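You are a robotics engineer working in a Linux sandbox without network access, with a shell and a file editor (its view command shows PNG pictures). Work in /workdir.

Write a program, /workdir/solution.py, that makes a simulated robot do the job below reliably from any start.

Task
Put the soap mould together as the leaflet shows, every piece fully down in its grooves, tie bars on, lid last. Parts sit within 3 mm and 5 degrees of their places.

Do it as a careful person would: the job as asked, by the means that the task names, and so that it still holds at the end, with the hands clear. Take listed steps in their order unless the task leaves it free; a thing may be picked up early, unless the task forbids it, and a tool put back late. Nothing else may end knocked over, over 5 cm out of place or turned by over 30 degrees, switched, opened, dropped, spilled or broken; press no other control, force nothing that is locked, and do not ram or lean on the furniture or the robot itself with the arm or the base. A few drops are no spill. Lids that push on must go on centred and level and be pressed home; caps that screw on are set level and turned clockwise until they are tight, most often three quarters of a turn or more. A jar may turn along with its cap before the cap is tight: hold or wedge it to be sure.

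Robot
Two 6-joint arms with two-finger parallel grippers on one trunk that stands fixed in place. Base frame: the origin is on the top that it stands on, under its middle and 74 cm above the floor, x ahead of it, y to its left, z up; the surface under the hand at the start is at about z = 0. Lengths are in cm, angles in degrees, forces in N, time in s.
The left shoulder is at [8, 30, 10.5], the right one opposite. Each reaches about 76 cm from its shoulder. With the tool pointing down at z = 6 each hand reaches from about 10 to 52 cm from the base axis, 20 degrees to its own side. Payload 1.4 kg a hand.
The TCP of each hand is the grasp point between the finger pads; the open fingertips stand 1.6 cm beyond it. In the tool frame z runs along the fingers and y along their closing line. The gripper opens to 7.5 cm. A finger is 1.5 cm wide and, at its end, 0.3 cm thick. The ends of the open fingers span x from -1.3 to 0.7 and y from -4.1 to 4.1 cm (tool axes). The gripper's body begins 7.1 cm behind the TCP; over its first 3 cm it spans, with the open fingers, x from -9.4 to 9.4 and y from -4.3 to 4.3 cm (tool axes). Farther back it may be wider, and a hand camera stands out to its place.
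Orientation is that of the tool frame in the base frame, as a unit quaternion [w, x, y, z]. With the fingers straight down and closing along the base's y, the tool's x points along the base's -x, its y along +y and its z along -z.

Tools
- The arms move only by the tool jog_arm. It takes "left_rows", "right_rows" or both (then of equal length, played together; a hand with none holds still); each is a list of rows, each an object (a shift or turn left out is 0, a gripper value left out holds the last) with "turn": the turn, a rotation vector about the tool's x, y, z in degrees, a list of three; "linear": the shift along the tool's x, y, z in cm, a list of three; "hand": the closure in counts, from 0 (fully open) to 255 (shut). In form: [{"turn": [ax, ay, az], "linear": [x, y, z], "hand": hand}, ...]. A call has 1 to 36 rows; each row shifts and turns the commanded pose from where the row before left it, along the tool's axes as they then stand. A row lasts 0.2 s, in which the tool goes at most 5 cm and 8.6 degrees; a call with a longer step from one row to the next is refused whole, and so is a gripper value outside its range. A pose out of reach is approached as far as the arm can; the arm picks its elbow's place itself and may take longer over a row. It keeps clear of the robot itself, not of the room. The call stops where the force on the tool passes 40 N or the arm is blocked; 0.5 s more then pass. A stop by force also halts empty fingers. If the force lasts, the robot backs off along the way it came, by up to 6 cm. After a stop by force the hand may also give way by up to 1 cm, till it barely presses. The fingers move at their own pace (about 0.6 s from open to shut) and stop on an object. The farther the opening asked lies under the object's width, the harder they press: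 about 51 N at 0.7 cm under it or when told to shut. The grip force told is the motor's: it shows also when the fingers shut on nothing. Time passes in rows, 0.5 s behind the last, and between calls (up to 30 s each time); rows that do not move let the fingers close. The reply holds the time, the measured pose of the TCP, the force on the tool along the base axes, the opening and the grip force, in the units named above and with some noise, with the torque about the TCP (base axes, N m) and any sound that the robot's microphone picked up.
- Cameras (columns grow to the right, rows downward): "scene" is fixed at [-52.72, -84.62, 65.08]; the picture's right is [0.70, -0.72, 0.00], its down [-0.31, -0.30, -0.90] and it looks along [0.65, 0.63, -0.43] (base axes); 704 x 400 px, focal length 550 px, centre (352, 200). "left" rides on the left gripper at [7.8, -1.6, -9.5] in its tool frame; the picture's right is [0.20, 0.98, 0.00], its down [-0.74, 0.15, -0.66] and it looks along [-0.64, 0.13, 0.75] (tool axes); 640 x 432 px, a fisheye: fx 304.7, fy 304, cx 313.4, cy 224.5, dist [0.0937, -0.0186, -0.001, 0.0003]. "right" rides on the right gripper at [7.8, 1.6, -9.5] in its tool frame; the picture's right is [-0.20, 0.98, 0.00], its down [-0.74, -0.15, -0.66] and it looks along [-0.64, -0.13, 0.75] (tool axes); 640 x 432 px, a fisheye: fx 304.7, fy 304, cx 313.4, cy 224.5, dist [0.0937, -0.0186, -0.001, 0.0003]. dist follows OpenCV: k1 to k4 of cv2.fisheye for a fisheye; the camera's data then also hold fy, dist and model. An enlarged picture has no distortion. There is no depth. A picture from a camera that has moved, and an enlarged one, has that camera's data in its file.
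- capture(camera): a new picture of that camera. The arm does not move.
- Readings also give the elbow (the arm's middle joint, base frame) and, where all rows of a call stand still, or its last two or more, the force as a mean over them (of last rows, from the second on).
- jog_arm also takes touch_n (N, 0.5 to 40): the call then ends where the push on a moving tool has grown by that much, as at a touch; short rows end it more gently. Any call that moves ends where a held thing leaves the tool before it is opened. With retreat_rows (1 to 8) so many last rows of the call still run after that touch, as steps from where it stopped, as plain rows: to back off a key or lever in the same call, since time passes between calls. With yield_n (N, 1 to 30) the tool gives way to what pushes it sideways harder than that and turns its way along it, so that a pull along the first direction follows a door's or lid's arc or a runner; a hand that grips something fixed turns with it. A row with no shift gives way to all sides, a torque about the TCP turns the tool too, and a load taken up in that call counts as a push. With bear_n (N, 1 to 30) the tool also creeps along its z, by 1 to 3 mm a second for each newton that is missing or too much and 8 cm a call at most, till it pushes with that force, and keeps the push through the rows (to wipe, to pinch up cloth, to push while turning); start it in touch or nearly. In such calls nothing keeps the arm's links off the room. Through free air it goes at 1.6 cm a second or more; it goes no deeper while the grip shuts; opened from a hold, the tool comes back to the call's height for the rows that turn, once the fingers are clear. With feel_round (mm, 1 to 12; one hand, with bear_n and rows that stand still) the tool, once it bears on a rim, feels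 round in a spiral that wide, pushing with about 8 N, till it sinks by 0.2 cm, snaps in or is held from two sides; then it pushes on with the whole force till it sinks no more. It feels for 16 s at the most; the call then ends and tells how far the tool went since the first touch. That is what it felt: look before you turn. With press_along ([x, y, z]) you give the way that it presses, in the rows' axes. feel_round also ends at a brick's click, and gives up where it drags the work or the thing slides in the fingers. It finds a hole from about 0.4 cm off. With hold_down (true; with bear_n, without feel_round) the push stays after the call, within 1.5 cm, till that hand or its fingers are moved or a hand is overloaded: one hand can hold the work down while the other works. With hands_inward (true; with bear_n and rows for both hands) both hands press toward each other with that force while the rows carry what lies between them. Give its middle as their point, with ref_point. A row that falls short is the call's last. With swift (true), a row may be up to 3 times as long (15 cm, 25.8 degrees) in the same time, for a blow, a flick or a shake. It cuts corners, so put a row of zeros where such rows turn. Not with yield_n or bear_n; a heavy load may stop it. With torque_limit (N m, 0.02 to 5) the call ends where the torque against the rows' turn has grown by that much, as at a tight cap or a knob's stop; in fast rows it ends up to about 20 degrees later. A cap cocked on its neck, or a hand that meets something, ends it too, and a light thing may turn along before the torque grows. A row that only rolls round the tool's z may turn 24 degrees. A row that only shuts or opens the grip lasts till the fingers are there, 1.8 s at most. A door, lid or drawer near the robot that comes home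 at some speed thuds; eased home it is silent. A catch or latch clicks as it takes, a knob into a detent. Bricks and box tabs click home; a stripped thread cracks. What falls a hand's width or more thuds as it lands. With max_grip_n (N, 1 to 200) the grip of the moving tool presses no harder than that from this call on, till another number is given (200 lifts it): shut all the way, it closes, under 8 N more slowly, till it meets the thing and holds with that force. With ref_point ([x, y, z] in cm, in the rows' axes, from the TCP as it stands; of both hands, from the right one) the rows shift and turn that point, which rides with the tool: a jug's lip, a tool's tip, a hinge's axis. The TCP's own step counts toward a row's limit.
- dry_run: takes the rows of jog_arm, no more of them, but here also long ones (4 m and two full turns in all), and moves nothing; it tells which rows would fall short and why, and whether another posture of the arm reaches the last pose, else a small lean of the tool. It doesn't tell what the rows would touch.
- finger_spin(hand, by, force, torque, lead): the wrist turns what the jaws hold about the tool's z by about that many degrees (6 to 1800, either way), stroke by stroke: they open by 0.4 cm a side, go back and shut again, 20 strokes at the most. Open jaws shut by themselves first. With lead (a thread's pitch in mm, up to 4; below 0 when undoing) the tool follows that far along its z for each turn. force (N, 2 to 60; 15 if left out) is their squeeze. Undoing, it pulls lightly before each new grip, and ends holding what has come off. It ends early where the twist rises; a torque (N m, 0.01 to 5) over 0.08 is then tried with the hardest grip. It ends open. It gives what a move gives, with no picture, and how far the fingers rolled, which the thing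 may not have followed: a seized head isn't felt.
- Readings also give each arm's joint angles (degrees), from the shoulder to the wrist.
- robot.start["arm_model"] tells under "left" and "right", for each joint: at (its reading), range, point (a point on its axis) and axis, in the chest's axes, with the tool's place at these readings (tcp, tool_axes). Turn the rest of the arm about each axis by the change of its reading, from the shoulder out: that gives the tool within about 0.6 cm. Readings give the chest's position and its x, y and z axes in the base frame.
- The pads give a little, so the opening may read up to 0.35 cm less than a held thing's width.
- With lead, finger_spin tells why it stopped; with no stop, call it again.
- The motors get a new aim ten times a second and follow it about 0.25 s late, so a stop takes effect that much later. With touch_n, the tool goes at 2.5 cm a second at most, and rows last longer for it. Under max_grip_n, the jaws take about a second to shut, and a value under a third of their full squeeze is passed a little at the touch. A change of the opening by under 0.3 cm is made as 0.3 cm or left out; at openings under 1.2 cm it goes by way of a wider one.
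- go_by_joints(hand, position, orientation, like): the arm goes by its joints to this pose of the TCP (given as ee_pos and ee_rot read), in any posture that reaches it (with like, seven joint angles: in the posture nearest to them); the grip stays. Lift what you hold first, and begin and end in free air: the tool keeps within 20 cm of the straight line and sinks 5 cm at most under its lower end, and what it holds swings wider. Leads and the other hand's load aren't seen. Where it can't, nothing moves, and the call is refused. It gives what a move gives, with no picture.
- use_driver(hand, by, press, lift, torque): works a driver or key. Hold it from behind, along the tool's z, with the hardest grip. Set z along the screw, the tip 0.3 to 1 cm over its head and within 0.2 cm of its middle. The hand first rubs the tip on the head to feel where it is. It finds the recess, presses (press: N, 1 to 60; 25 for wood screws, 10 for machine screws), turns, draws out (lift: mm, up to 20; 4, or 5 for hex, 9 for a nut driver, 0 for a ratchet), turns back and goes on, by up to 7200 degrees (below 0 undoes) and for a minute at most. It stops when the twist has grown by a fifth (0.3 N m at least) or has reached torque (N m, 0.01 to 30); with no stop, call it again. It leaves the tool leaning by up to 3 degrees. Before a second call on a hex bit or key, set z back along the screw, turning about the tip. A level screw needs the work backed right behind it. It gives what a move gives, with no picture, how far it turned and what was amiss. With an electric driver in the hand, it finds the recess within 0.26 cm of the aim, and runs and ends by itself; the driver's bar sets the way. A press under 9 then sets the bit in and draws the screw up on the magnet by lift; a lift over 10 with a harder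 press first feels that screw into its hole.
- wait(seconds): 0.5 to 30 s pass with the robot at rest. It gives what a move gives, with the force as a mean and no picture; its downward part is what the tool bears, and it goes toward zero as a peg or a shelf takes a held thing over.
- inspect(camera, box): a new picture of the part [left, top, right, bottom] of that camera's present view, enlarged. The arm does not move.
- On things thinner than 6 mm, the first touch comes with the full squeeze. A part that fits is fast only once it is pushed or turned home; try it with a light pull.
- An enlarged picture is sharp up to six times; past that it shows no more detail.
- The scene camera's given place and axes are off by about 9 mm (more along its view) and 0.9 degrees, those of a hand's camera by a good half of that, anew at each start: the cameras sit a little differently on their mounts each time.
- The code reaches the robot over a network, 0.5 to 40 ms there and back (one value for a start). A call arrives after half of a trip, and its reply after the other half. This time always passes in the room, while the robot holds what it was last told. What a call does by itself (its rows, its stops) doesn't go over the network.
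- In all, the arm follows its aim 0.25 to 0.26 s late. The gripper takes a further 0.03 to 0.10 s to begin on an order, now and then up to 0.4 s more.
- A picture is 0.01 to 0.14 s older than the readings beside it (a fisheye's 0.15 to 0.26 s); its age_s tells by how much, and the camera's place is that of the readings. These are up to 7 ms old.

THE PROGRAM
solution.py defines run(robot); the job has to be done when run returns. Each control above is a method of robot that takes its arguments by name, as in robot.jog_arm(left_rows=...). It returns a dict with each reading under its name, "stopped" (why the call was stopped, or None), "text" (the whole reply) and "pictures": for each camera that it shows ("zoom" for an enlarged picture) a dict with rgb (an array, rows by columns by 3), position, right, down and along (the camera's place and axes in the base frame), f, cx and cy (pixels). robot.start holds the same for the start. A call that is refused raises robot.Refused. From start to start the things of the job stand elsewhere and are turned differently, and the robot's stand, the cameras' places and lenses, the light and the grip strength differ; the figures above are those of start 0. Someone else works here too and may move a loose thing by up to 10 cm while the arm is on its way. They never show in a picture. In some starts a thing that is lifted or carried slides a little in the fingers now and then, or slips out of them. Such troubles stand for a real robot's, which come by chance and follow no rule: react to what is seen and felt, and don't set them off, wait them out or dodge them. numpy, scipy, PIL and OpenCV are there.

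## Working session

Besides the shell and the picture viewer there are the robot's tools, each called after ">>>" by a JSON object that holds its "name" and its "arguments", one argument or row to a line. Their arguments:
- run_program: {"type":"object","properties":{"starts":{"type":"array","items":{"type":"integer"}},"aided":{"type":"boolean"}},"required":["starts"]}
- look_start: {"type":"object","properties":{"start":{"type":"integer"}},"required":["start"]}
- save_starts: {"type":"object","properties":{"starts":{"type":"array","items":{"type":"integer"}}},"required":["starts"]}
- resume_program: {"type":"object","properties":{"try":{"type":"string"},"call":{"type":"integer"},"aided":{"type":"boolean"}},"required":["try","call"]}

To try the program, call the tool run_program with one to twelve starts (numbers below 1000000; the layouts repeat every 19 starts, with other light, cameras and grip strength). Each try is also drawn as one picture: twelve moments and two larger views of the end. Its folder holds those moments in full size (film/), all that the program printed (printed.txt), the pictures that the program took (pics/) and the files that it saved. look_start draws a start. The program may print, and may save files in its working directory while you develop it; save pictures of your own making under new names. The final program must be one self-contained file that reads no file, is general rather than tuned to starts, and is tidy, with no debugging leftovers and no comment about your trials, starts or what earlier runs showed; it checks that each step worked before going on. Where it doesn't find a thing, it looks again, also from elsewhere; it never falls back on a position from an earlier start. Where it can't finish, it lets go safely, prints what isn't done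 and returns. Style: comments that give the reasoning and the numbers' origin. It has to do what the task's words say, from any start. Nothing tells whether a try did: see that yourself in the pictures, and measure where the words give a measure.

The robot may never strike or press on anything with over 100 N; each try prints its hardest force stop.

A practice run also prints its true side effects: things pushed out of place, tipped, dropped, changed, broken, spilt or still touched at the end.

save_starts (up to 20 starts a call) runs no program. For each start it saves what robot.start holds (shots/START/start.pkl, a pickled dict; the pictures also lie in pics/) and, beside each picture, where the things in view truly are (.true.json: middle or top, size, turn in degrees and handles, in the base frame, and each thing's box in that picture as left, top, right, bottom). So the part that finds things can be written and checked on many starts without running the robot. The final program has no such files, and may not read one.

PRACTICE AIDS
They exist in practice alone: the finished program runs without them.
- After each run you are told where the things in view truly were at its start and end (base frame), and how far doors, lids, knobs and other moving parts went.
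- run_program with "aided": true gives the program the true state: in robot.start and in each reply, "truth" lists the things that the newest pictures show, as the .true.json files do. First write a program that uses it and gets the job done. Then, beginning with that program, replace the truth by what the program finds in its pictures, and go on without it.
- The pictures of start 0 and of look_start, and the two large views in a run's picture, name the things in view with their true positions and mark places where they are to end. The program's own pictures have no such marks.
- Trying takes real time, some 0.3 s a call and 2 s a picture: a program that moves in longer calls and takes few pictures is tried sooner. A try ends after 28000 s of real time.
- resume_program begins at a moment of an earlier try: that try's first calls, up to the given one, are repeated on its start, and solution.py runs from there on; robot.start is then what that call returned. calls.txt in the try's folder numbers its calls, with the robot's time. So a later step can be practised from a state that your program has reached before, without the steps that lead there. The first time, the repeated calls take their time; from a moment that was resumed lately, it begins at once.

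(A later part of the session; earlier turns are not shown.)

```bash
cd /workdir && wc -l src/*.py && cat src/a_geom.py src/b_shapes.py src/c_vision.py
```

```text
   105 src/a_geom.py
   183 src/b_shapes.py
   168 src/c_vision.py
   200 src/d_world.py
   345 src/e_hand.py
   153 src/f_find.py
   180 src/g_seat.py
   244 src/h_scene.py
   280 src/i_take.py
   219 src/j_job.py
    17 src/z_run.py
  2094 total
import re
from functools import partial
from itertools import product

import cv2
import numpy as np
from scipy.linalg import block_diag


# ---------------------------------------------------------------- rigid motions
# A pose is a 4 x 4 matrix in cm. A twist is (shift in cm, rotation vector in radians).

DEG = np.pi / 180
UP = np.array([0.0, 0.0, 1.0])


def unit(v):
    v = np.asarray(v, float)
    return v / np.maximum(np.linalg.norm(v, axis=-1, keepdims=True), 1e-12)


def rot(vector):
    return cv2.Rodrigues(np.asarray(vector, float).reshape(3))[0]


def rotvec(R):
    v = np.array([R[2, 1] - R[1, 2], R[0, 2] - R[2, 0], R[1, 0] - R[0, 1]]) / 2
    sine, cosine = np.linalg.norm(v), (np.trace(R) - 1) / 2
    if cosine < -0.99:
        return cv2.Rodrigues(np.ascontiguousarray(R))[0].ravel()
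    return v * np.arctan2(sine, cosine) / max(sine, 1e-12)


def nearest_rotation(M):
    u, _, vt = np.linalg.svd(np.asarray(M, float))
    return u @ vt


def pose(R=np.eye(3), p=(0, 0, 0)):
    T = np.eye(4)
    T[:3, :3], T[:3, 3] = R, p
    return T


def shift(x=0.0, y=0.0, z=0.0):
    return pose(p=(x, y, z))


def turn(x=0.0, y=0.0, z=0.0):
    """A turn by a rotation vector in degrees."""
    return pose(rot(np.array([x, y, z]) * DEG))


def inv(T):
    return pose(T[:3, :3].T, -T[:3, :3].T @ T[:3, 3])


def apply(T, points):
    return np.asarray(points, float) @ T[:3, :3].T + T[:3, 3]


def from_twist(t):
    return pose(rot(t[3:]), t[:3])


def to_twist(T):
    return np.r_[T[:3, 3], rotvec(T[:3, :3])]


def carry(T):
    """Converts a twist in the axes of T into a twist in the axes that T is given in."""
    R = T[:3, :3]
    return np.block([[R, np.cross(T[:3, 3], R.T).T], [np.zeros((3, 3)), R]])


def blend(A, B, share):
    """The pose on the straight way from A to B."""
    return pose(A[:3, :3] @ rot(share * rotvec(A[:3, :3].T @ B[:3, :3])),
                A[:3, 3] + share * (B[:3, 3] - A[:3, 3]))


def gap(A, B):
    """Distance (cm) and angle (degrees) between two poses."""
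    t = to_twist(inv(A) @ B)
    return np.linalg.norm(t[:3]), np.linalg.norm(t[3:]) / DEG


def heading(T):
    return np.arctan2(T[1, 0], T[0, 0]) / DEG


def upright(T):
    """The level pose on the table below T, with its heading."""
    return shift(*T[:2, 3]) @ turn(z=heading(T))


def wrap(angle, period=360.0):
    return (angle + period / 2) % period - period / 2


def spread(x, y, z, about_x, about_y, about_z):
    """Standard deviations of a twist, given in cm and degrees."""
    return np.array([x, y, z, about_x * DEG, about_y * DEG, about_z * DEG])


# ---------------------------------------------------------------- the parts
# Sizes in cm, measured on enlarged pictures of the kit. Every part has its origin in the middle
# of its underside, x along its length, y through its thickness and z up.

BASE_SIZE = (37.0, 15.0, 2.6)
SIDE_SIZE = (33.0, 1.4, 7.3)
END_SIZE = (9.6, 0.975, 6.0)
DIVIDER_SIZE = (9.6, 0.35, 5.45)
TIE_SIZE = (12.8, 2.2, 1.5)
LID_SIZE, PLUG_SIZE = (27.8, 11.3, 1.0), (25.7, 8.1, 0.4)  # the plug under the lid goes into the mould
PLAY = 0.1  # a groove is this much wider and longer than its side
GROOVE_Y, GROOVE_FLOOR = 4.95, 1.2
SLOT_DEPTH, SLOT_PITCH, END_X = 0.6, 4.414, 13.535
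END_SLOT, DIVIDER_SLOT = 1.1, 0.5
PIN_X, PIN_WIDTH, PIN_TOP = 15.3, 0.8, 9.2
MOULD_TOP = BASE_SIZE[2] + END_SIZE[2]
KNOB_WIDTH, KNOB_TOP = 3.0, 4.0
BOARD_TOP, HOLDER_TOP = 1.4, 3.0  # the two blue boards, and the wooden holders on them
RACK_X, RACK_Y, STAND_Y = 4.6 * np.arange(7) - 13.6, 5.0, (4.5, 10.0)  # the holders' slots
HOLDER_PLAY = 0.15

# Colours of upward faces as the hand cameras show them; only their differences are used.
PAINT = dict(table=(128, 118, 103), beech=(142, 110, 76), pine=(170, 147, 105), white=(208, 210, 212),
             red=(165, 77, 76), blue=(73, 98, 117), walnut=(87, 65, 51), grip=(58, 58, 58))
WALL, NOOK = -0.35, -1.0  # log brightness of an upright face, and of a face inside a groove


def taper(low, high, z, paint, nooks=(), shaded=True):
    """A piece between two rectangles (x limits, y limits) at the heights z. nooks names its
    faces inside grooves: 0 to 5 for -x, +x, -y, +y, -z, +z."""
    corners = [[[(sorted(r[0])[i], sorted(r[1])[j], h) for r, h in zip((low, high), z)]
                for j in (0, 1)] for i in (0, 1)]
    return corners, np.log(PAINT[paint]), NOOK * np.isin(range(6), nooks), shaded and paint != 'grip'


def block(x, y, z, paint, nooks=(), shaded=True):
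    return taper((x, y), (x, y), z, paint, nooks, shaded)


def around(middle, width):
    return middle - width / 2, middle + width / 2


class Shape:
    """A part as a union of six-faced pieces, with points along its outer edges. Round details
    are given as rough pieces (lumps), which hide things but have no edges to fit. glare is how much
    brighter or darker than expected the light may make a face."""

    def __init__(self, pieces, lumps=(), bevel=0.03, glare=0.25):
        corners, self.paints, self.nooks, self.shaded = map(np.array, zip(*pieces, *lumps))
        self.solid, self.bevel, self.glare = len(pieces), bevel, glare
        self.tips = corners.reshape(-1, 3)
        self.bounds = np.array([self.tips.min(0), self.tips.max(0)])
        body = corners[:max(self.solid, 1)].reshape(-1, 3)  # the bounds without the lumps
        self.body = np.array([body.min(0), body.max(0)])
        self.corners = np.stack(np.meshgrid(*self.body.T), -1).reshape(-1, 3)
        self.middle, self.size = self.body.mean(0), np.ptp(self.body, axis=0)
        faces = np.concatenate([np.moveaxis(corners, 1 + axis, 1) for axis in range(3)], 1)
        middles = faces.mean((2, 3))
        self.normals = unit(np.cross(faces[:, :, 1, 1] - faces[:, :, 0, 0], faces[:, :, 1, 0] - faces[:, :, 0, 1]))
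        self.normals *= np.sign((self.normals * (middles - middles.mean(1, keepdims=True))).sum(2, keepdims=True))
        self.offsets = (self.normals * middles).sum(2)
        planes = np.rint(200 * np.dstack([self.normals, self.offsets])).astype(int).reshape(-1, 4)
        self.planes = np.unique(planes, axis=0, return_inverse=True)[1].reshape(-1, 6)

        rows = [np.zeros((0, 13))]
        for piece, normals in zip(corners[:self.solid], self.normals):
            for a, b, c in ((0, 1, 2), (1, 2, 0), (2, 0, 1)):
                for i, j in ((0, 0), (0, 1), (1, 0), (1, 1)):
                    start, end = piece.transpose(a, b, c, 3)[:, i, j]
                    along, n1, n2 = unit(end - start), normals[2 * b + i], normals[2 * c + j]
                    p = start + np.arange(0.08, np.linalg.norm(end - start) - 0.079, 0.08)[:, None] * along
                    # A piece's edge is an edge of the part where its three other quadrants are empty.
                    p = p[np.all([self.distance(p + 0.01 * d, self.solid) > 0 for d in (n1 + n2, n1 - n2, n2 - n1)], 0)]
                    rows.append(np.c_[p, np.tile(np.r_[along, n1, n2, len(rows)], (len(p), 1))])
        rows = np.vstack(rows)
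        self.points, self.along, self.face1, self.face2 = (rows[:, k:k + 3] for k in (0, 3, 6, 9))
        self.edge = rows[:, 12].astype(int)
        self.short = np.bincount(self.edge)[self.edge] < 16

    def distance(self, points, pieces=None):
        """How far points lie outside the part at least; below 0 inside."""
        return (np.tensordot(points, self.normals[:pieces], (1, 2)) - self.offsets[:pieces]).max(2).min(1)

    def tones(self, piece, face, up):
        """The log colours of faces, which are the darker the less they look up."""
        shade = self.shaded[piece] * np.interp(self.normals[piece, face] @ up, (-1, 0, 1), (NOOK, WALL, 0))
        return self.paints[piece] + np.minimum(shade, self.nooks[piece, face])[:, None]

    def cast(self, origin, rays):
        """For rays from one point: the distance to the part, the piece and the face that they meet."""
        reach = np.full(len(rays), np.inf)
        piece, face = np.zeros(len(rays), int), np.zeros(len(rays), int)
        t = (self.bounds - origin)[:, None] / np.where(rays == 0, 1e-12, rays)
        near = np.flatnonzero(np.maximum(t.min(0).max(1), 0) <= t.max(0).min(1))
        if len(near):
            rate = np.tensordot(self.normals.swapaxes(0, 1), rays[near], (2, 1))
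            t = (self.offsets - self.normals @ origin).T[:, :, None] / np.where(rate == 0, 1e-12, rate)
            enter, leave = np.where(rate < 0, t, -np.inf), np.where(rate < 0, np.inf, t).min(0)
            first = enter.max(0)
            first[(first > leave) | (first < 0)] = np.inf
            k, n = first.argmin(0), np.arange(len(near))
            reach[near], piece[near], face[near] = first[k, n], k, enter[:, k, n].argmax(0)
        return reach, piece, face


def plain(size, paint, **details):
    return Shape([block(around(0, size[0]), around(0, size[1]), (0, size[2]), paint)], **details)


def base_shape():
    length, width, height = BASE_SIZE
    rise, half = (GROOVE_FLOOR, height), (SIDE_SIZE[0] + PLAY) / 2
    inner, outer = around(GROOVE_Y, SIDE_SIZE[1] + PLAY)
    return Shape([block(around(0, length), around(0, width), (0, GROOVE_FLOOR), 'beech', [5]),
                  block((-half, half), (-inner, inner), rise, 'beech', [2, 3]),
                  block((-half, half), (outer, width / 2), rise, 'beech', [2]),
                  block((-half, half), (-outer, -width / 2), rise, 'beech', [3]),
                  block((half, length / 2), around(0, width), rise, 'beech', [0]),
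                  block((-half, -length / 2), around(0, width), rise, 'beech', [1])])


def side_shape():
    """Its slots face -y."""
    length, thick, height = SIDE_SIZE
    slots = [around(-END_X, END_SLOT),
             *[around(k * SLOT_PITCH, DIVIDER_SLOT) for k in range(-2, 3)],
             around(END_X, END_SLOT)]
    teeth = between_slots(-length / 2, length / 2, slots)
    back = SLOT_DEPTH - thick / 2
    pieces = [block(around(0, length), (back, thick / 2), (0, height), 'pine', [2])]
    pieces += [block(x, (-thick / 2, back), (0, height), 'pine', [f for f in (0, 1) if abs(x[f]) < length / 2])
               for x in teeth]
    pins = [block(around(x, PIN_WIDTH), around(0, PIN_WIDTH), (height, PIN_TOP), 'beech') for x in (-PIN_X, PIN_X)]
    return Shape(pieces, pins)


def lid_shape():
    """The light may show its rim as bright as its top, so only its outline counts."""
    plate = PLUG_SIZE[2], PLUG_SIZE[2] + LID_SIZE[2]
    return Shape([block(around(0, PLUG_SIZE[0]), around(0, PLUG_SIZE[1]), (0, plate[0]), 'pine', [0, 1, 2, 3]),
                  block(around(0, LID_SIZE[0]), around(0, LID_SIZE[1]), plate, 'pine', shaded=False)],
                 [block(around(0, KNOB_WIDTH), around(0, KNOB_WIDTH), (plate[1], KNOB_TOP), 'walnut')], 0.24)


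def between_slots(low, high, slots):
    """The stretches from low to high that these slots leave."""
    return np.r_[low, np.ravel(slots), high].reshape(-1, 2)


def rack_shape():
    """The board with the slotted block that the dividers and end boards stand in."""
    length, rise, row = around(0.1, 31.0), (BOARD_TOP, HOLDER_TOP), around(RACK_Y, END_SIZE[0] + HOLDER_PLAY)
    slots = [around(x, size[1] + HOLDER_PLAY) for x, size in zip(RACK_X, 5 * [DIVIDER_SIZE] + 2 * [END_SIZE])]
    return Shape([block(around(0, 35), around(0, 23), (0, BOARD_TOP), 'blue'),
                  block(length, (RACK_Y - 5.8, row[0]), rise, 'beech', [3]),
                  block(length, (row[1], RACK_Y + 5.8), rise, 'beech', [2]),
                  *[block(x, row, rise, 'beech', [f for f in (0, 1) if x[f] not in length])
                    for x in between_slots(*length, slots)]], bevel=0.1)


def stand_shape():
    """The board with the two holders that the sides stand in."""
    length, slots = (2.45, 11.9), [around(y, SIDE_SIZE[1] + HOLDER_PLAY) for y in STAND_Y]
    holders = [block(around(x, 3), y, (BOARD_TOP, HOLDER_TOP), 'beech') for x in (-11.1, 11.1) for y in between_slots(*length, slots)]
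    return Shape([block(around(0, 35), around(0, 25), (0, BOARD_TOP), 'blue'), *holders], bevel=0.1)


# Sections through a finger in the tool's axes: z, the limits in x, and the thickness.
FINGER = [(-5.0, (-5.2, 0.75), 2.34), (-1.0, (-2.5, 0.72), 0.72), (0.9, (-1.12, 0.73), 0.39), (1.6, (-0.38, 0.7), 0.28)]


def finger_shape(sign):
    """The finger on this side of y, with its pad at y = 0; the lump is its carriage."""
    pieces = [taper((a[1], (0, sign * a[2])), (b[1], (0, sign * b[2])), (a[0], b[0]), 'grip')
              for a, b in zip(FINGER, FINGER[1:])]
    return Shape(pieces, [block((-5.5, 1.0), (0, sign * 2.6), (-7.1, FINGER[0][0]), 'grip')], 0.05)


def palm_shape():
    return Shape([], [block((-9.4, 2.5), (-6.5, 6.5), (-9.0, -6.5), 'grip')])


# ---------------------------------------------------------------- pictures and their edges

class Picture:
    """One picture with its lens. offset is where it was taken from, seen from the camera's present place."""

    def __init__(self, data):
        self.f = np.array([data['f'], data.get('fy', data['f'])])
        self.centre = np.array([data['cx'], data['cy']]) - (0.5 if 'dist' in data else 0.1)
        self.bend = np.r_[np.asarray(data['dist'])[::-1], 1.0] if data.get('model') == 'fisheye' else None
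        self.rgb = np.ascontiguousarray(data['rgb'])
        self.size = np.array(self.rgb.shape[1::-1])
        self.smooth = cv2.GaussianBlur(self.rgb.astype(np.float32), (0, 0), 0.7)
        self.offset = np.eye(4)

    def project(self, p):
        """Pixels of points in the camera's frame."""
        if self.bend is None:
            return p[..., :2] / np.maximum(p[..., 2:], 1e-3) * self.f + self.centre
        radius = np.hypot(p[..., 0], p[..., 1]) + 1e-12
        angle = np.arctan2(radius, p[..., 2])
        angle = angle * np.polyval(self.bend, np.minimum(angle, 1.4) ** 2)
        return p[..., :2] * (angle / radius)[..., None] * self.f + self.centre

    def rays(self, pixels):
        flat = (pixels - self.centre) / self.f
        if self.bend is None:
            return unit(np.concatenate([flat, np.ones_like(flat[..., :1])], -1))
        radius = angle = np.linalg.norm(flat, axis=-1, keepdims=True) + 1e-12
        for _ in range(6):
            angle = radius / np.polyval(self.bend, angle ** 2)
        return np.concatenate([flat / radius * np.sin(angle), np.cos(angle)], -1)

    def shows(self, pixels, border=4):
        inside = ((pixels > border) & (pixels < self.size - 1 - border)).all(-1)
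        if self.bend is not None:  # the fisheye's corners are black beyond this radius
            inside &= np.linalg.norm(pixels - self.centre, axis=-1) < 345 - border
        return inside

    def colours(self, pixels):
        return cv2.remap(self.smooth, pixels.astype(np.float32), None, cv2.INTER_LINEAR,
                         borderMode=cv2.BORDER_REPLICATE)


# Brightness, and two hues that count more: shadows change the first and hardly the others.
CONTRAST = np.array([[1 / 3, 1 / 3, 1 / 3], [1.5, -1.5, 0], [0, 1.5, -1.5]])
PLANES = 1000  # more than any shape has; a surface's label is its thing's number times this, plus its plane


def trace(things, poses, eye, rays):
    """What rays from the eye meet first: distance, the surface's label (0: table, -1: lump) and colour."""
    reach = np.where(rays[:, 2] < -1e-6, -eye[2] / np.minimum(rays[:, 2], -1e-6), 1e4)
    label, tone = np.zeros(len(rays), int), np.tile(np.log(PAINT['table']), (len(rays), 1))
    for k, (thing, where) in enumerate(zip(things, poses)):
        shape, R = thing.shape, where[:3, :3]
        t, piece, face = shape.cast((eye - where[:3, 3]) @ R, rays @ R)
        hit = t < reach
        piece, face = piece[hit], face[hit]
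        reach[hit], tone[hit] = t[hit], shape.tones(piece, face, R[2])
        label[hit] = np.where(piece < shape.solid, (k + 1) * PLANES + shape.planes[piece, face], -1)
    return reach, label, tone


class Edges:
    """Points on the edges that a picture should show, with the evidence for an edge at each pixel
    along their normals. Things that are not traced only hide others."""

    def __init__(self, picture, camera, poses, things, traced, reach, spacing):
        self.picture, self.reach = picture, reach
        rows = np.vstack([np.zeros((0, 8))] + [self.outline(thing.shape, k, inv(camera) @ poses[k], spacing)
                                               for k, thing in enumerate(things) if thing in traced])
        self.owner, self.edge, self.local = rows[:, 0].astype(int), rows[:, 1].astype(int), rows[:, 2:5]
        self.lengthwise = np.abs(rows[:, 5]) > 0.7
        seen, turned = self.in_camera(camera, poses)
        self.pixel = picture.project(seen)
        tangent = unit(picture.project(seen + 0.01 * np.einsum('nij,nj->ni', turned, rows[:, 5:])) - self.pixel)
        self.normal = tangent[:, ::-1] * [1, -1]

        # Keep edges that nothing hides and that have a plain surface on either hand:
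        # a neighbour within 2.5 pixels would pull the measurement aside.
        probes = self.pixel + np.array([-2.5, -0.4, 0.4, 2.5])[:, None, None] * self.normal
        rays = np.vstack([picture.rays(probes).reshape(-1, 3), unit(seen)]) @ camera[:3, :3].T
        far, label, tone = (a.reshape(5, len(seen), *a.shape[1:]) for a in trace(things, poses, camera[:3, 3], rays))
        rounding = 2 * np.array([t.shape.bevel for t in things])[self.owner] + 0.12
        self.glare = np.array([t.shape.glare for t in things])[self.owner]
        self.step = (tone[3] - tone[0]) @ CONTRAST.T
        keep = far[4] > np.linalg.norm(seen, axis=1) - rounding
        keep &= (label[:4] >= 0).all(0) & (label[0] != label[3])
        # A fallen end board lies on its own kind of wood, and shows only by the light that it catches.
        fallen = np.array([t.parent is None for t in things])[self.owner] & (self.glare > 0.5)
        keep &= fallen | (np.linalg.norm(self.step, axis=1) > 0.15)
        keep &= ((label[1:3] == label[0]) | (label[1:3] == label[3])).all(0)
        for name in ('owner', 'edge', 'local', 'lengthwise', 'pixel', 'normal', 'glare', 'step'):
            setattr(self, name, getattr(self, name)[keep])
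        self.measure()

    def outline(self, shape, index, in_camera, spacing):
        """Edge points of one thing, evenly spaced in the picture."""
        sight = inv(in_camera)[:3, 3] - shape.points
        front1, front2 = (sight * shape.face1).sum(1) > 0, (sight * shape.face2).sum(1) > 0
        k = np.flatnonzero(front1 | front2)
        seen = apply(in_camera, shape.points[k])
        pixel = self.picture.project(seen)
        inside = self.picture.shows(pixel) & (seen[:, 2] > 1)
        k, pixel = k[inside], pixel[inside]
        # Short edges get their points closer together, as they alone tell where a thin part ends.
        steps = np.linalg.norm(np.diff(pixel, axis=0, prepend=pixel[:1]), axis=1)
        steps = np.minimum(steps * np.where(shape.short[k], 3, 1), spacing)
        k = k[np.diff(np.cumsum(steps) // spacing, prepend=0) > 0]
        # Edges are rounded: an outline lies where the line of sight grazes the rounding.
        corner = shape.face1[k] + shape.face2[k]
        graze = unit(np.cross(sight[k], shape.along[k]))
        graze *= np.sign((graze * corner).sum(1, keepdims=True))
        out = np.where((front1 & front2)[k, None], unit(corner), graze)
        return np.c_[np.full(len(k), index), shape.edge[k], shape.points[k] + shape.bevel * (out - corner), shape.along[k]]

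    def measure(self):
        """Scores each place along the normals by how well the colours change the expected way."""
        count, reach = len(self.pixel), self.reach
        self.score, self.peaks = np.zeros((count, 2 * reach + 1)), np.full((count, 2 * reach + 1), np.inf)
        if not count:
            return
        across = np.arange(-reach - 2, reach + 3)[:, None] * self.normal[:, None]
        tangent = (self.normal[:, ::-1] * [1, -1])[:, None]
        strip = np.mean([self.picture.colours(self.pixel[:, None] + across + s * tangent) for s in (-1.5, 0, 1.5)], 0)
        level = cv2.blur(strip, (5, 1)) + 8.0
        slope = strip[:, 2:] - strip[:, :-2]
        change = (slope / level[:, 1:-1]) @ CONTRAST.T
        size = np.linalg.norm(change, axis=2) + 1e-9
        expected = unit(self.step + np.array([-1, 1])[:, None, None] * self.glare[:, None] * (1, 0, 0))
        agreement = (change * expected[:, :, None]).sum(3).max(0) / size
        strength = size * np.clip(agreement + 0.3, 0, 1)
        self.score = (strength ** 2 / (strength ** 2 + 0.12 ** 2))[:, 1:-1]
        # The edge's place is where the plain (not the relative) change peaks: that has no bias to the dark.
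        plain_size = np.linalg.norm((slope / level.mean(1, keepdims=True)) @ CONTRAST.T, axis=2)
        before, here, after = plain_size[:, :-2], plain_size[:, 1:-1], plain_size[:, 2:]
        peak = (here > before) & (here >= after) & (self.score > 0.15)
        fraction = 0.5 * (after - before) / np.maximum(2 * here - before - after, 1e-9)
        # Blur spreads light into the dark: an edge shows 0.22 pixels aside for each factor e of contrast.
        light = np.log(strip.mean(2) + 5.0)
        bleed = 0.22 * (light[:, :-4] - light[:, 4:])
        self.peaks = np.where(peak, np.arange(-reach, reach + 1) + fraction - bleed, np.inf)

    def in_camera(self, camera, poses):
        """The points in the camera's frame, and the rotations of their things into it."""
        T = (inv(camera) @ np.array(poses))[self.owner]
        return np.einsum('nij,nj->ni', T[:, :3, :3], self.local) + T[:, :3, 3], T[:, :3, :3]

    def offsets(self, camera, poses):
        """How far the points have moved along their normals, and the slope of that by the twists
        of the camera and of each thing."""
        seen, turned = self.in_camera(camera, poses)
        pixel = self.picture.project(seen)
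        slope = np.stack([((self.picture.project(seen + 1e-4 * e) - pixel) * self.normal).sum(1)
                          for e in np.eye(3)], 1) / 1e-4
        by_twist = np.zeros((len(seen), len(poses) + 1, 6))
        by_twist[:, 0] = -np.c_[slope, np.cross(seen, slope)] @ carry(inv(self.picture.offset))
        own = np.einsum('ni,nij->nj', slope, turned)
        by_twist[np.arange(len(seen)), self.owner + 1] = np.c_[own, np.cross(self.local, own)]
        return ((pixel - self.pixel) * self.normal).sum(1), by_twist.reshape(len(seen), 6 * len(poses) + 6)

    def match(self, moved, width):
        """Distance to the likeliest edge near each point, and that match's weight."""
        miss = self.peaks - moved[:, None]
        weight = self.score * np.maximum(0, 1 - (miss / width) ** 2) ** 2
        best, n = weight.argmax(1), np.arange(len(moved))
        return np.where(weight[n, best] > 0, miss[n, best], 0), weight[n, best]
```

```bash
cd /workdir && cat src/d_world.py src/e_hand.py
```

```text
# ---------------------------------------------------------------- what is known of the scene
# The arms truly lie degrees away from their readings, while the grooves leave half a millimetre.
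# So one Kalman filter holds the errors of the arms and cameras together with the poses of all
# things, and every picture improves all of them.

class World:
    def __init__(self):
        self.state, self.cover, self.things = np.zeros(0), np.zeros((0, 0)), []

    def reserve(self, doubt):
        """Adds unknown numbers with these standard deviations, and tells where they stand."""
        self.state = np.r_[self.state, np.zeros(len(doubt))]
        self.cover = block_diag(self.cover, np.diag(np.square(doubt)))
        return slice(len(self.state) - len(doubt), len(self.state))

    def loosen(self, at, doubt, keep=1.0):
        """Keeps this share of what is known of some numbers, and adds new doubt."""
        self.state[at] *= keep
        self.cover[at] *= keep
        self.cover[:, at] *= keep
        self.cover[at, at] += np.diag(np.square(doubt))

    def known(self):
        return [thing for thing in self.things if thing.known]

    def distances(self, points, apart=()):
        """How far each of these points is from the things, but for the hands and those named."""
        return np.min([np.full(len(points), np.inf)] + [
            thing.shape.distance(apply(inv(thing.pose), points)) for thing in self.known()
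            if thing.paint != 'grip' and thing not in apart], axis=0)

    def room(self, points, apart=()):
        return self.distances(points, apart).min()


class Thing:
    """A shape that lies on the table (parent None) or rides on a hand or on another thing."""

    def __init__(self, world, name, shape=None, paint=None):
        self.world, self.name, self.shape, self.paint = world, name, shape, paint
        self.at, self.parent, self.rest = world.reserve(np.zeros(6)), None, None
        if shape is not None:
            world.things.append(self)

    def put(self, parent, local, doubt):
        """Starts afresh from this pose on the parent; doubt is in the thing's own axes."""
        self.parent, self.rest = parent, local
        self.world.loosen(self.at, doubt, keep=0)

    def loosen(self, doubt):
        self.world.loosen(self.at, doubt)

    def forget(self):
        self.put(None, None, np.zeros(6))

    def mark(self):
        """A shapeless thing that stays where this one is now, and shares its errors."""
        mark = Thing(self.world, 'mark')
        mark.put(None, self.pose, np.zeros(6))
        link = np.eye(len(self.world.state))
        link[mark.at] = self.slope()
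        self.world.cover = link @ self.world.cover @ link.T
        return mark

    @property
    def known(self):
        return self.rest is not None and (not isinstance(self.parent, Thing) or self.parent.known)

    def family(self):
        """This thing and those that ride on it."""
        return [thing for thing in self.world.things if thing is self or thing.parent is self]

    @property
    def local(self):
        return self.rest @ from_twist(self.world.state[self.at])

    @property
    def pose(self):
        return self.local if self.parent is None else self.parent.pose @ self.local

    def slope(self):
        """How the pose's twist depends on the filter's numbers."""
        slope = np.zeros((6, len(self.world.state)))
        if self.parent is not None:
            slope = carry(inv(self.local)) @ self.parent.slope()
        slope[:, self.at] += np.eye(6)
        return slope


def stood(camera, picture, things):
    """The poses of a camera and of things when a picture was taken. What rides on its hand went with it."""
    then = camera.pose @ picture.offset
    return then, [then @ inv(camera.local) @ thing.local if thing.parent is camera.parent else thing.pose for thing in things]


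class Fit:
    """Changes the world's numbers till the edges of the traced things lie on those in one camera's
    pictures. It has to end with accept or with undo."""

    def __init__(self, world, camera, pictures, traced):
        self.world, self.camera, self.pictures, self.traced = world, camera, pictures, traced
        self.things, self.before = world.known(), world.state.copy()
        # The free directions, scaled so that each has a doubt of one.
        slope = np.vstack([camera.slope()] + [t.slope() * (t in traced) for t in self.things])
        sizes, axes = np.linalg.eigh(slope @ world.cover @ slope.T)
        sizes, axes = np.sqrt(sizes[sizes > 1e-10]), axes[:, sizes > 1e-10]
        self.to_twists, self.to_state = axes * sizes, world.cover @ slope.T @ axes / sizes
        self.step, self.width = np.zeros(len(sizes)), 0.0  # width: over how many pixels it was searched

    def move(self, step):
        self.step = self.step + step
        self.world.state = self.before + self.to_state @ self.step

    def poses(self, picture):
        return stood(self.camera, picture, self.things)

    def search(self, scale=1.0, pixels=40.0, tries=1500):
        """A wide search: poses are drawn from the doubts (scaled, and limited to so many pixels each),
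        and again round the best, while the evidence is blurred less and less."""
        reach = 60
        edges = [Edges(p, *self.poses(p), self.things, self.traced, reach, 12.0) for p in self.pictures]
        evidence = np.vstack([e.score for e in edges])
        if len(evidence) < 10:
            return self
        slope = np.vstack([e.offsets(*self.poses(e.picture))[1] for e in edges]) @ self.to_twists
        _, sizes, axes = np.linalg.svd(slope / np.sqrt(len(slope)), full_matrices=False)
        scale = np.minimum(scale, pixels / np.maximum(sizes[:9], 1e-9))
        self.width = np.linalg.norm(scale * sizes[:9])
        if self.width < 1.5:  # the refining reaches that far by itself
            return self
        axes = axes[:9]
        slope, start = slope @ axes.T, axes @ self.step
        random, rows = np.random.default_rng(0), np.arange(len(slope))[:, None]
        mean, cover = np.zeros(len(axes)), np.diag(scale ** 2)
        for blur in np.geomspace(np.clip(self.width / 2.5, 1.5, 10), 1.0, 8):
            offsets = np.arange(-int(2.5 * blur), int(2.5 * blur) + 1)
            padded = np.pad(evidence, ((0, 0), (len(offsets) // 2 + 1,) * 2))
            score = np.max([padded[:, i:i + 2 * reach + 3] * np.exp(-0.5 * (o / blur) ** 2)
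                            for i, o in enumerate(offsets)], 0)
            steps = mean + random.standard_normal((tries, len(mean))) @ np.linalg.cholesky(cover).T
            at = np.clip(np.rint(slope @ steps.T) + reach + 1, 0, 2 * reach + 2).astype(int)
            total = 60 * score[rows, at].mean(0) - 0.1 * np.square((steps + start) / scale).sum(1)
            best = steps[np.argsort(-total)[:tries // 20]]
            mean, cover = best.mean(0), 0.8 * np.cov(best.T) + 0.2 * cover
        self.move(mean @ axes)
        return self

    def refine(self, widths=(6.0, 3.0, 1.8)):
        """Gauss-Newton steps towards the nearest edges; far ones lose their say as the width shrinks."""
        zooms = [np.sqrt(p.f[0] / self.pictures[0].f[0]) for p in self.pictures]
        for width in widths:
            self.edges = [Edges(p, *self.poses(p), self.things, self.traced, int(width * z + 3), 6.0 * z)
                          for p, z in zip(self.pictures, zooms)]
            for _ in range(4):
                self.information, pull, self.found = np.eye(len(self.step)), -self.step, []
                for edges, zoom in zip(self.edges, zooms):
                    moved, slope = edges.offsets(*self.poses(edges.picture))
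                    slope = slope @ self.to_twists
                    miss, weight = edges.match(moved, width * zoom)
                    self.found.append((miss, weight))
                    # Points on one edge share its error, so a long edge counts less than its length.
                    _, group, sizes = np.unique(edges.owner * PLANES + edges.edge, return_inverse=True,
                                                return_counts=True)
                    weight = weight / (1 + sizes[group] / 8) / (0.2 * width * zoom) ** 2
                    self.information += slope.T @ (weight[:, None] * slope)
                    pull = pull + slope.T @ (weight * miss)
                self.move(np.linalg.solve(self.information, pull))
        return self

    def hits(self, things):
        """For these things' expected edge points: whether each was found, and whether its edge runs lengthwise."""
        wanted = [k for k, thing in enumerate(self.things) if not things or thing in things]
        return np.hstack([np.array([weight > 0.12, edges.lengthwise])[:, np.isin(edges.owner, wanted)]
                          for edges, (_, weight) in zip(self.edges, self.found)])

    def support(self, *things):
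        """The share of these things' expected edge points that was found, and how many were expected."""
        found = self.hits(things)[0]
        return found.sum() / max(len(found), 1), len(found)

    def belief(self, thing):
        """A thing's support, of which chance gives about 0.1; with few points it tends to 0.5. A loose
        thing that was moved along itself keeps its lengthwise edges, so its others are judged apart."""
        found, lengthwise = self.hits([thing])
        groups = (lengthwise, ~lengthwise) if thing.parent is None else (lengthwise | True,)
        return min((found[group].sum() + 2) / (group.sum() + 4) for group in groups)

    def confirms(self, thing):
        """Whether the pictures show enough of a thing where it is thought to be."""
        return self.support(thing)[1] >= 15 and self.belief(thing) >= 0.38

    def accept(self):
        gain = np.eye(len(self.step)) - np.linalg.inv(self.information)
        cover = self.world.cover - self.to_state @ gain @ self.to_state.T
        self.world.cover = (cover + cover.T) / 2

    def undo(self):
        self.world.state = self.before.copy()


# ---------------------------------------------------------------- the arms

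JOINTS = [0, 1, 3, 4, 5, 6]  # of the seven readings the third never moves
BACKLASH = np.array([0.11, 0.035, 0.01, 0.01, 0.04, 0.035]) * DEG  # how far a moving link trails its reading
DEAD_BAND = 0.2 * DEG  # how far the first joint's link trails its command, at least
FIRST_JOINT, LAST_JOINT = np.eye(6)[[0, 5]]
# The first joint follows small steps; the others stick and then jump by half a degree. So a
# correction uses the first of these sets of joints that will do.
JOINT_SETS = np.array([[1, 0, 0, 0, 0, 0], [1, 0, 0, 0, 0, 1], [1, 1, 1, 1, 0, 0], [1, 1, 1, 1, 0, 1], [1, 1, 1, 1, 1, 1]])
FULL_OPENING = 7.5
FRICTION = 9.0  # N; in free air the force reads up to 7
# Sizes of the arm's errors: the joints' zeros, their sag for each N m, the seat of the whole arm,
# and a slack of the tool that changes from move to move.
SLACK = spread(0.07, 0.07, 0.07, 0.17, 0.17, 0.17)
ARM_DOUBT = np.r_[np.full(6, 1.8 * DEG), np.array([0.1, 0.15, 0.15, 0.7, 0.7, 0.5]) * DEG,
                  spread(0.7, 0.4, 0.4, 0.5, 0.9, 0.5), SLACK]
FINGERS, PALM = (finger_shape(-1), finger_shape(1)), palm_shape()
BODY = np.array([(x, y, -7.1) for x in np.linspace(-9.4, 9.4, 11) for y in np.linspace(-4.3, 4.3, 5)])


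class Trouble(Exception):
    """A step did not come out as it should."""


class Jam(Trouble):
    """The hand or its load has met something that is in the way."""


class Slip(Trouble):
    """The held part has left the fingers."""

    def __init__(self, part):
        super().__init__(f'the {part.name} slipped out')
        self.part = part


def aimed(lean):
    """A tool that points down and leans ahead along x, with its camera behind it."""
    return turn(y=180 - lean)


def read_pose(position, quaternion):
    w, vector = quaternion[0], np.array(quaternion[1:], float)
    return pose(rot(2 * np.arctan2(np.linalg.norm(vector), w) * unit(vector)), position)


def row(start, end):
    step = to_twist(inv(start) @ end)
    return {'linear': step[:3].tolist(), 'turn': (step[3:] / DEG).tolist()}


def camera_pose(data):
    return pose(nearest_rotation(np.array([data['right'], data['down'], data['along']]).T), data['position'])


class Hand:
    """One arm. Its poses are true ones: the readings with the learned errors added."""

    def __init__(self, world, robot, side):
        self.world, self.robot, self.side = world, robot, side
        model, chest = robot.start['arm_model'][side], np.array(robot.start['chest position'])
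        self.home, self.points = np.array(model['at'])[JOINTS] * DEG, np.array(model['point'])[JOINTS] + chest
        self.axes, self.limits = unit(np.array(model['axis'])[JOINTS]), np.array(model['range'])[JOINTS].T * DEG
        self.home_tool = pose(nearest_rotation(np.array(model['tool_axes']).T), model['tcp'] + chest)
        self.foot = shift(*self.points[0])
        self.at = world.reserve(ARM_DOUBT)
        self.slack = slice(self.at.stop - 6, self.at.stop)

        self.reading = read_pose(robot.start[side + '_ee_pos'], robot.start[side + '_ee_rot'])
        self.command, self.joints = self.reading, self.home
        self.lead, self.trail = 0.0, np.eye(4)  # what the command has beyond the tool: in the first joint, and else
        self.held, self.width, self.gripped = None, 0.0, None  # a part, and its width and pose when it was taken
        self.camera = Thing(world, side + ' camera')
        self.camera.put(self, inv(self.reading) @ camera_pose(robot.start['pictures'][side]),
                        spread(0.35, 0.35, 0.8, 0.5, 0.5, 0.5))
        self.fingers = [Thing(world, side + ' finger', shape, 'grip') for shape in FINGERS]
        self.palm = Thing(world, side + ' palm', PALM, 'grip')
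        self.palm.put(self, np.eye(4), np.zeros(6))
        self.read(robot.start)

    # ---- geometry

    def chain(self, joints):
        """The tool's pose at these joint angles, and the joints' axes and points."""
        R, p, axes, points = np.eye(3), np.zeros(3), [], []
        for axis, point, angle in zip(self.axes, self.points, joints - self.home):
            axes.append(R @ axis)
            points.append(R @ point + p)
            R = R @ rot(axis * angle)
            p = points[-1] - R @ point
        return pose(R, p) @ self.home_tool, np.array(axes), np.array(points)

    def loads(self, joints):
        """The torques of the arm's weight (N m), from rough masses of its links."""
        tool, axes, points = self.chain(joints)
        middles = np.array([points[0], points[1:3].mean(0), points[2:4].mean(0), points[3], points[4],
                            apply(tool, (-3.5, 0, -9))])
        weights = np.array([0, 13, 10, 4.5, 4, 7])[:, None] * -UP / 100
        return np.array([np.cross(middles[j:] - points[j], weights[j:]).sum(0) @ axes[j] for j in range(6)])

    def inverse(self, goal, joints, limits):
        """Joint angles for a pose of the bare model, and by how much they miss it (cm; 3 degrees count as one)."""
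        scale = np.array([1, 1, 1, 20, 20, 20])
        for _ in range(40):
            tool, axes, points = self.chain(joints)
            miss = scale * np.r_[goal[:3, 3] - tool[:3, 3], rotvec(goal[:3, :3] @ tool[:3, :3].T)]
            slope = scale[:, None] * np.c_[np.cross(axes, tool[:3, 3] - points), axes].T
            pinned = np.where(joints <= limits[0], miss @ slope < 0, (joints >= limits[1]) & (miss @ slope > 0))
            slope[:, pinned] = 0
            step = np.linalg.solve(slope.T @ slope + 0.1 * np.eye(6), miss @ slope)
            joints = np.clip(joints + step / max(1, np.abs(step).max() / 0.4), *limits)
            if np.abs(step).max() < 1e-4:
                break
        return joints, np.linalg.norm(miss)

    def errors(self):
        zeros, sag, seat, slack = self.world.state[self.at].reshape(4, 6)
        return zeros, sag, self.foot @ from_twist(seat) @ inv(self.foot), from_twist(slack)

    def true_pose(self, joints):
        zeros, sag, seat, slack = self.errors()
        return seat @ self.chain(joints + zeros + sag * self.load)[0] @ slack

    @property
    def pose(self):
        return self.true_pose(self.joints)

    def slope(self):
        zeros, sag = self.errors()[:2]
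        tool, axes, points = self.chain(self.joints + zeros + sag * self.load)
        by_joint = np.c_[np.cross(axes, tool[:3, 3] - points) @ tool[:3, :3], axes @ tool[:3, :3]].T
        slope = np.zeros((6, len(self.world.state)))
        slope[:, self.at] = np.c_[by_joint, by_joint * self.load, carry(inv(tool) @ self.foot), np.eye(6)]
        return slope

    def solve(self, goal, near=None, margin=0.7):
        """The joint readings that bring the tool to a true pose, and by how much they miss it."""
        zeros, sag, seat, slack = self.errors()
        if near is None:
            out = goal[:3, 3] - self.points[0]
            bearing = np.arctan2(out[1], out[0])
            near = np.r_[bearing, self.home[1:5], np.clip(wrap(bearing / DEG - heading(goal) + 180), -110, 110) * DEG]
        limits = self.limits + np.array([[margin], [-margin]]) * DEG
        for _ in range(2):
            error = zeros + sag * self.loads(near)
            joints, miss = self.inverse(inv(seat) @ goal @ inv(slack), near + error, limits + error)
            near = joints - error
        return near, miss

    def reaches(self, *poses, margin=3.0):
        return all(self.solve(goal, margin=margin)[1] < 0.05 for goal in poses)

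    def strain(self, goal):
        """How near the joints' limits a pose takes the arm: 0 in the middle of their ranges, over 1 at a limit."""
        joints, miss = self.solve(goal)
        return 100 * miss + np.power(2 * (joints - self.limits.mean(0)) / np.ptp(self.limits, axis=0), 4).sum()

    def clear(self, tool):
        """Whether the arm can come down into this pose without meeting itself. That is in question
        only near its own foot, and there the robot's dry run tells, for a pose 5 mm nearer still."""
        out = (tool[:3, 3] - self.points[0]) * (1, 1, 0)
        if np.linalg.norm(out) > 26:
            return True
        above, down = (self.solve(pose(p=z * UP - 0.5 * unit(out)) @ tool)[0] for z in (10, 0))
        path = [*np.linspace(self.joints, above, 5)[1:], down]
        poses = [self.command, *[self.chain(joints)[0] for joints in path]]
        text = self.robot.dry_run(**{self.side + '_rows': list(map(row, poses, poses[1:]))})['text']
        return not re.search(rf'fall short: row [\d, ]*{len(path)} ', text)

    def room(self, tool, opening, apart=()):
        """The least distance of the hand in this pose from the table and from things."""
        fingers = [shape.points[::6] + (0, sign * opening / 2, 0) for sign, shape in zip((-1, 1), FINGERS)]
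        points = apply(tool, np.vstack([BODY, *fingers]))
        return min(points[:, 2].min(), self.world.room(points, apart))

    # ---- readings

    def place(self, reading):
        """Takes in a new reading of the tool. The farther it has moved, the less of its slack is known."""
        distance, angle = gap(self.reading, reading)
        keep = np.exp(-0.005 - distance / 20 - angle / 40)
        self.world.loosen(self.slack, SLACK * np.sqrt(1 - keep ** 2), keep)
        self.reading, self.motors = reading, self.inverse(reading, self.motors, self.limits + [[-1], [1]])[0]
        self.joints = np.clip(self.joints, self.motors - BACKLASH, self.motors + BACKLASH)
        self.load = self.loads(self.joints)

    def read(self, reply):
        self.motors = np.array(reply[self.side + '_joint angles'])[JOINTS] * DEG
        self.place(read_pose(reply[self.side + '_ee_pos'], reply[self.side + '_ee_rot']))
        self.opening, self.squeeze = reply[self.side + '_width'], reply[self.side + '_finger_force']
        self.force = np.array(reply[self.side + '_wrist_force'])
        for sign, finger in zip((-1, 1), self.fingers):
            finger.put(self, shift(y=sign * self.opening / 2), spread(0.02, 0.02, 0.02, 0, 0, 0))

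    def capture(self):
        data = self.robot.capture(camera=self.side)['pictures'][self.side]
        self.place(camera_pose(data) @ inv(self.camera.rest))
        return Picture(data)

    def enlarge(self, picture, spot, size):
        """An enlarged picture of size cm round a point, or None if the camera doesn't show that."""
        seen = apply(inv(self.camera.pose), spot)
        pixel = picture.project(seen)
        if seen[2] < 1 or not picture.shows(pixel, 15):
            return None
        half = np.clip(picture.f[0] * size / 2 / np.linalg.norm(seen), 50, 110)
        middle = np.clip(pixel, half, picture.size - half)
        box = [int(v) for v in np.r_[middle - half, middle + half]]
        return Picture(self.robot.inspect(camera=self.side, box=box)['pictures']['zoom'])

    def look(self, *spots, size=8.0, picture=None, least=0):
        """Improves the world from a new picture, and from enlarged ones round spots (thing, point).
        Returns the fit; things that are not where they were thought to be have no say in it.
        With fewer edge points than least, nothing is changed."""
        pictures = [picture or self.capture()]
        traced = [thing for thing in self.world.known() if thing.paint != 'grip']
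        fit = self.agree(pictures, traced)
        closer = [p for p in (self.enlarge(pictures[0], apply(spot[0].pose, spot[1]), size) for spot in spots) if p]
        if closer and fit.traced:
            fit.pictures = pictures + closer
            fit.refine((3.0, 1.8))
        if fit.support()[1] < least:
            fit.undo()
        else:
            fit.accept()
        return fit

    def agree(self, pictures, traced):
        """The fit of as many of these things as agree with the pictures."""
        while True:
            fit = Fit(self.world, self.camera, pictures, traced).search().refine()
            if fit.support()[0] < 0.6 and traced:
                first = fit.support()[0], fit.step
                fit.move(-fit.step)
                if fit.search(2.5).refine().support()[0] < first[0]:
                    fit.move(first[1] - fit.step)
                    fit.refine((3.0, 1.8))
            wrong = [thing for thing in traced if fit.belief(thing) < 0.3]
            if not wrong:
                return fit
            fit.undo()
            traced = [thing for thing in traced if thing not in wrong]

    # ---- motion

    def trim(self):
        """Learns what friction and sag now keep the tool from its command. This is for free air only."""
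        here = self.chain(self.joints + self.lead * FIRST_JOINT)[0]
        if gap(here, self.command)[0] > 2.5:  # too much for friction: the robot has cut the command short
            self.command = here
        self.trail = inv(here) @ self.command

    def play(self, path, opening=None, **options):
        """Moves through joint readings, a row each."""
        rows = []
        for last, joints in zip([self.joints, *path], path):
            self.lead = np.clip(self.lead + 10 * (joints[0] - last[0]), -DEAD_BAND, DEAD_BAND)
            rows.append(self.chain(joints + self.lead * FIRST_JOINT)[0] @ self.trail)
        return self.send(rows, opening, **options)

    def send(self, commands, opening=None, rest=1, **options):
        """Sends commanded poses as rows. Returns why the arm stopped early, or None."""
        rows = []
        for command in commands:
            distance, angle = gap(self.command, command)
            count = int(max(distance / 4.8, angle / 8.3)) + 1  # a row's limits are 5 cm and 8.6 degrees
            for between in [blend(self.command, command, (k + 1) / count) for k in range(count)]:
                rows.append(row(self.command, between))
                self.command = between
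        rows += [{} for _ in range(rest)]
        if opening is not None:
            rows[0]['hand'] = int(round(255 * (1 - opening / FULL_OPENING)))
        for first in range(0, len(rows), 36):
            reply = self.robot.jog_arm(**{self.side + '_rows': rows[first:first + 36]}, **options)
            self.read(reply)
            if reply['stopped']:
                self.command = self.reading
                return reply['stopped']

    def course(self, poses, pace, start=None):
        """Joint readings along straight lines through true poses, at pace cm a row."""
        path, last = [self.joints], self.pose if start is None else start
        for goal in poses:
            distance, angle = gap(last, goal)
            count = int(max(distance / pace, angle / (2 * pace))) + 1
            for k in range(count):
                path.append(self.solve(blend(last, goal, (k + 1) / count), path[-1])[0])
            last = goal
        return path[1:]

    def line(self, *poses, pace=2.0, **options):
        return self.play(self.course(poses, pace), **options)

    def swing(self, goal, pace=3.0, **options):
        """Goes a long way: evenly in the joints, which keeps within their ranges, and between
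        poses that point down with an even change of height and lean."""
        start, end = self.pose, self.solve(goal)[0]
        distance, angle = gap(start, goal)
        count = int(max(distance / pace, angle / (2 * pace), np.abs(end - self.joints).max() / DEG / 8)) + 1
        path = []
        for share in np.arange(1, count + 1) / count:
            joints = self.joints + share * (end - self.joints)
            if max(start[2, 2], goal[2, 2]) < -0.6:
                over = blend(inv(upright(start)) @ start, inv(upright(goal)) @ goal, share)
                joints = self.solve(upright(self.true_pose(joints)) @ over, joints)[0]
            path.append(joints)
        return self.play(path, **options)

    def hop(self, joints, moved=JOINT_SETS[-1]):
        """Goes to these readings from 1 cm above, and with the last joint from one side. Friction
        then holds the joints back alike each time, and as it will when the tool is lowered."""
        above = self.solve(shift(z=1) @ self.true_pose(joints), joints)[0]
        detour = moved * ((above - joints) * [0, 1, 1, 1, 0, 0] - 1.2 * DEG * LAST_JOINT)
        return self.play([joints + share * detour for share in (1, 1, 0.5, 0)] if detour.any() else [joints])

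    def steer(self, errors, tries=5):
        """Corrects the pose in free air till all of errors(pose of the tool) are under 1. If it meets
        something on the way down, it takes back what it had put down to friction, and says False."""
        trail = self.trail
        for _ in range(tries):
            now = errors(self.pose)
            if np.abs(now).max() < 1:
                break
            slope = np.array([errors(self.true_pose(self.joints + 1e-3 * e)) - now for e in np.eye(6)]).T / 1e-3
            for moved in JOINT_SETS:
                step = np.linalg.solve((slope * moved).T @ (slope * moved) + 100 * np.eye(6), -now @ slope * moved)
                if np.abs(now + slope @ step).max() < 0.95:
                    break
            self.trim()
            self.hop(np.clip(self.joints + step, *self.limits), moved)
            if self.force[2] > FRICTION:
                self.trail = trail
                self.relax()
                return False
        self.trim()
        return True

    def relax(self):
        """Stops pushing against whatever the hand has met."""
        self.play([self.joints])

    def grip(self, opening, **options):
        self.send([], opening, rest=6, **options)
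```

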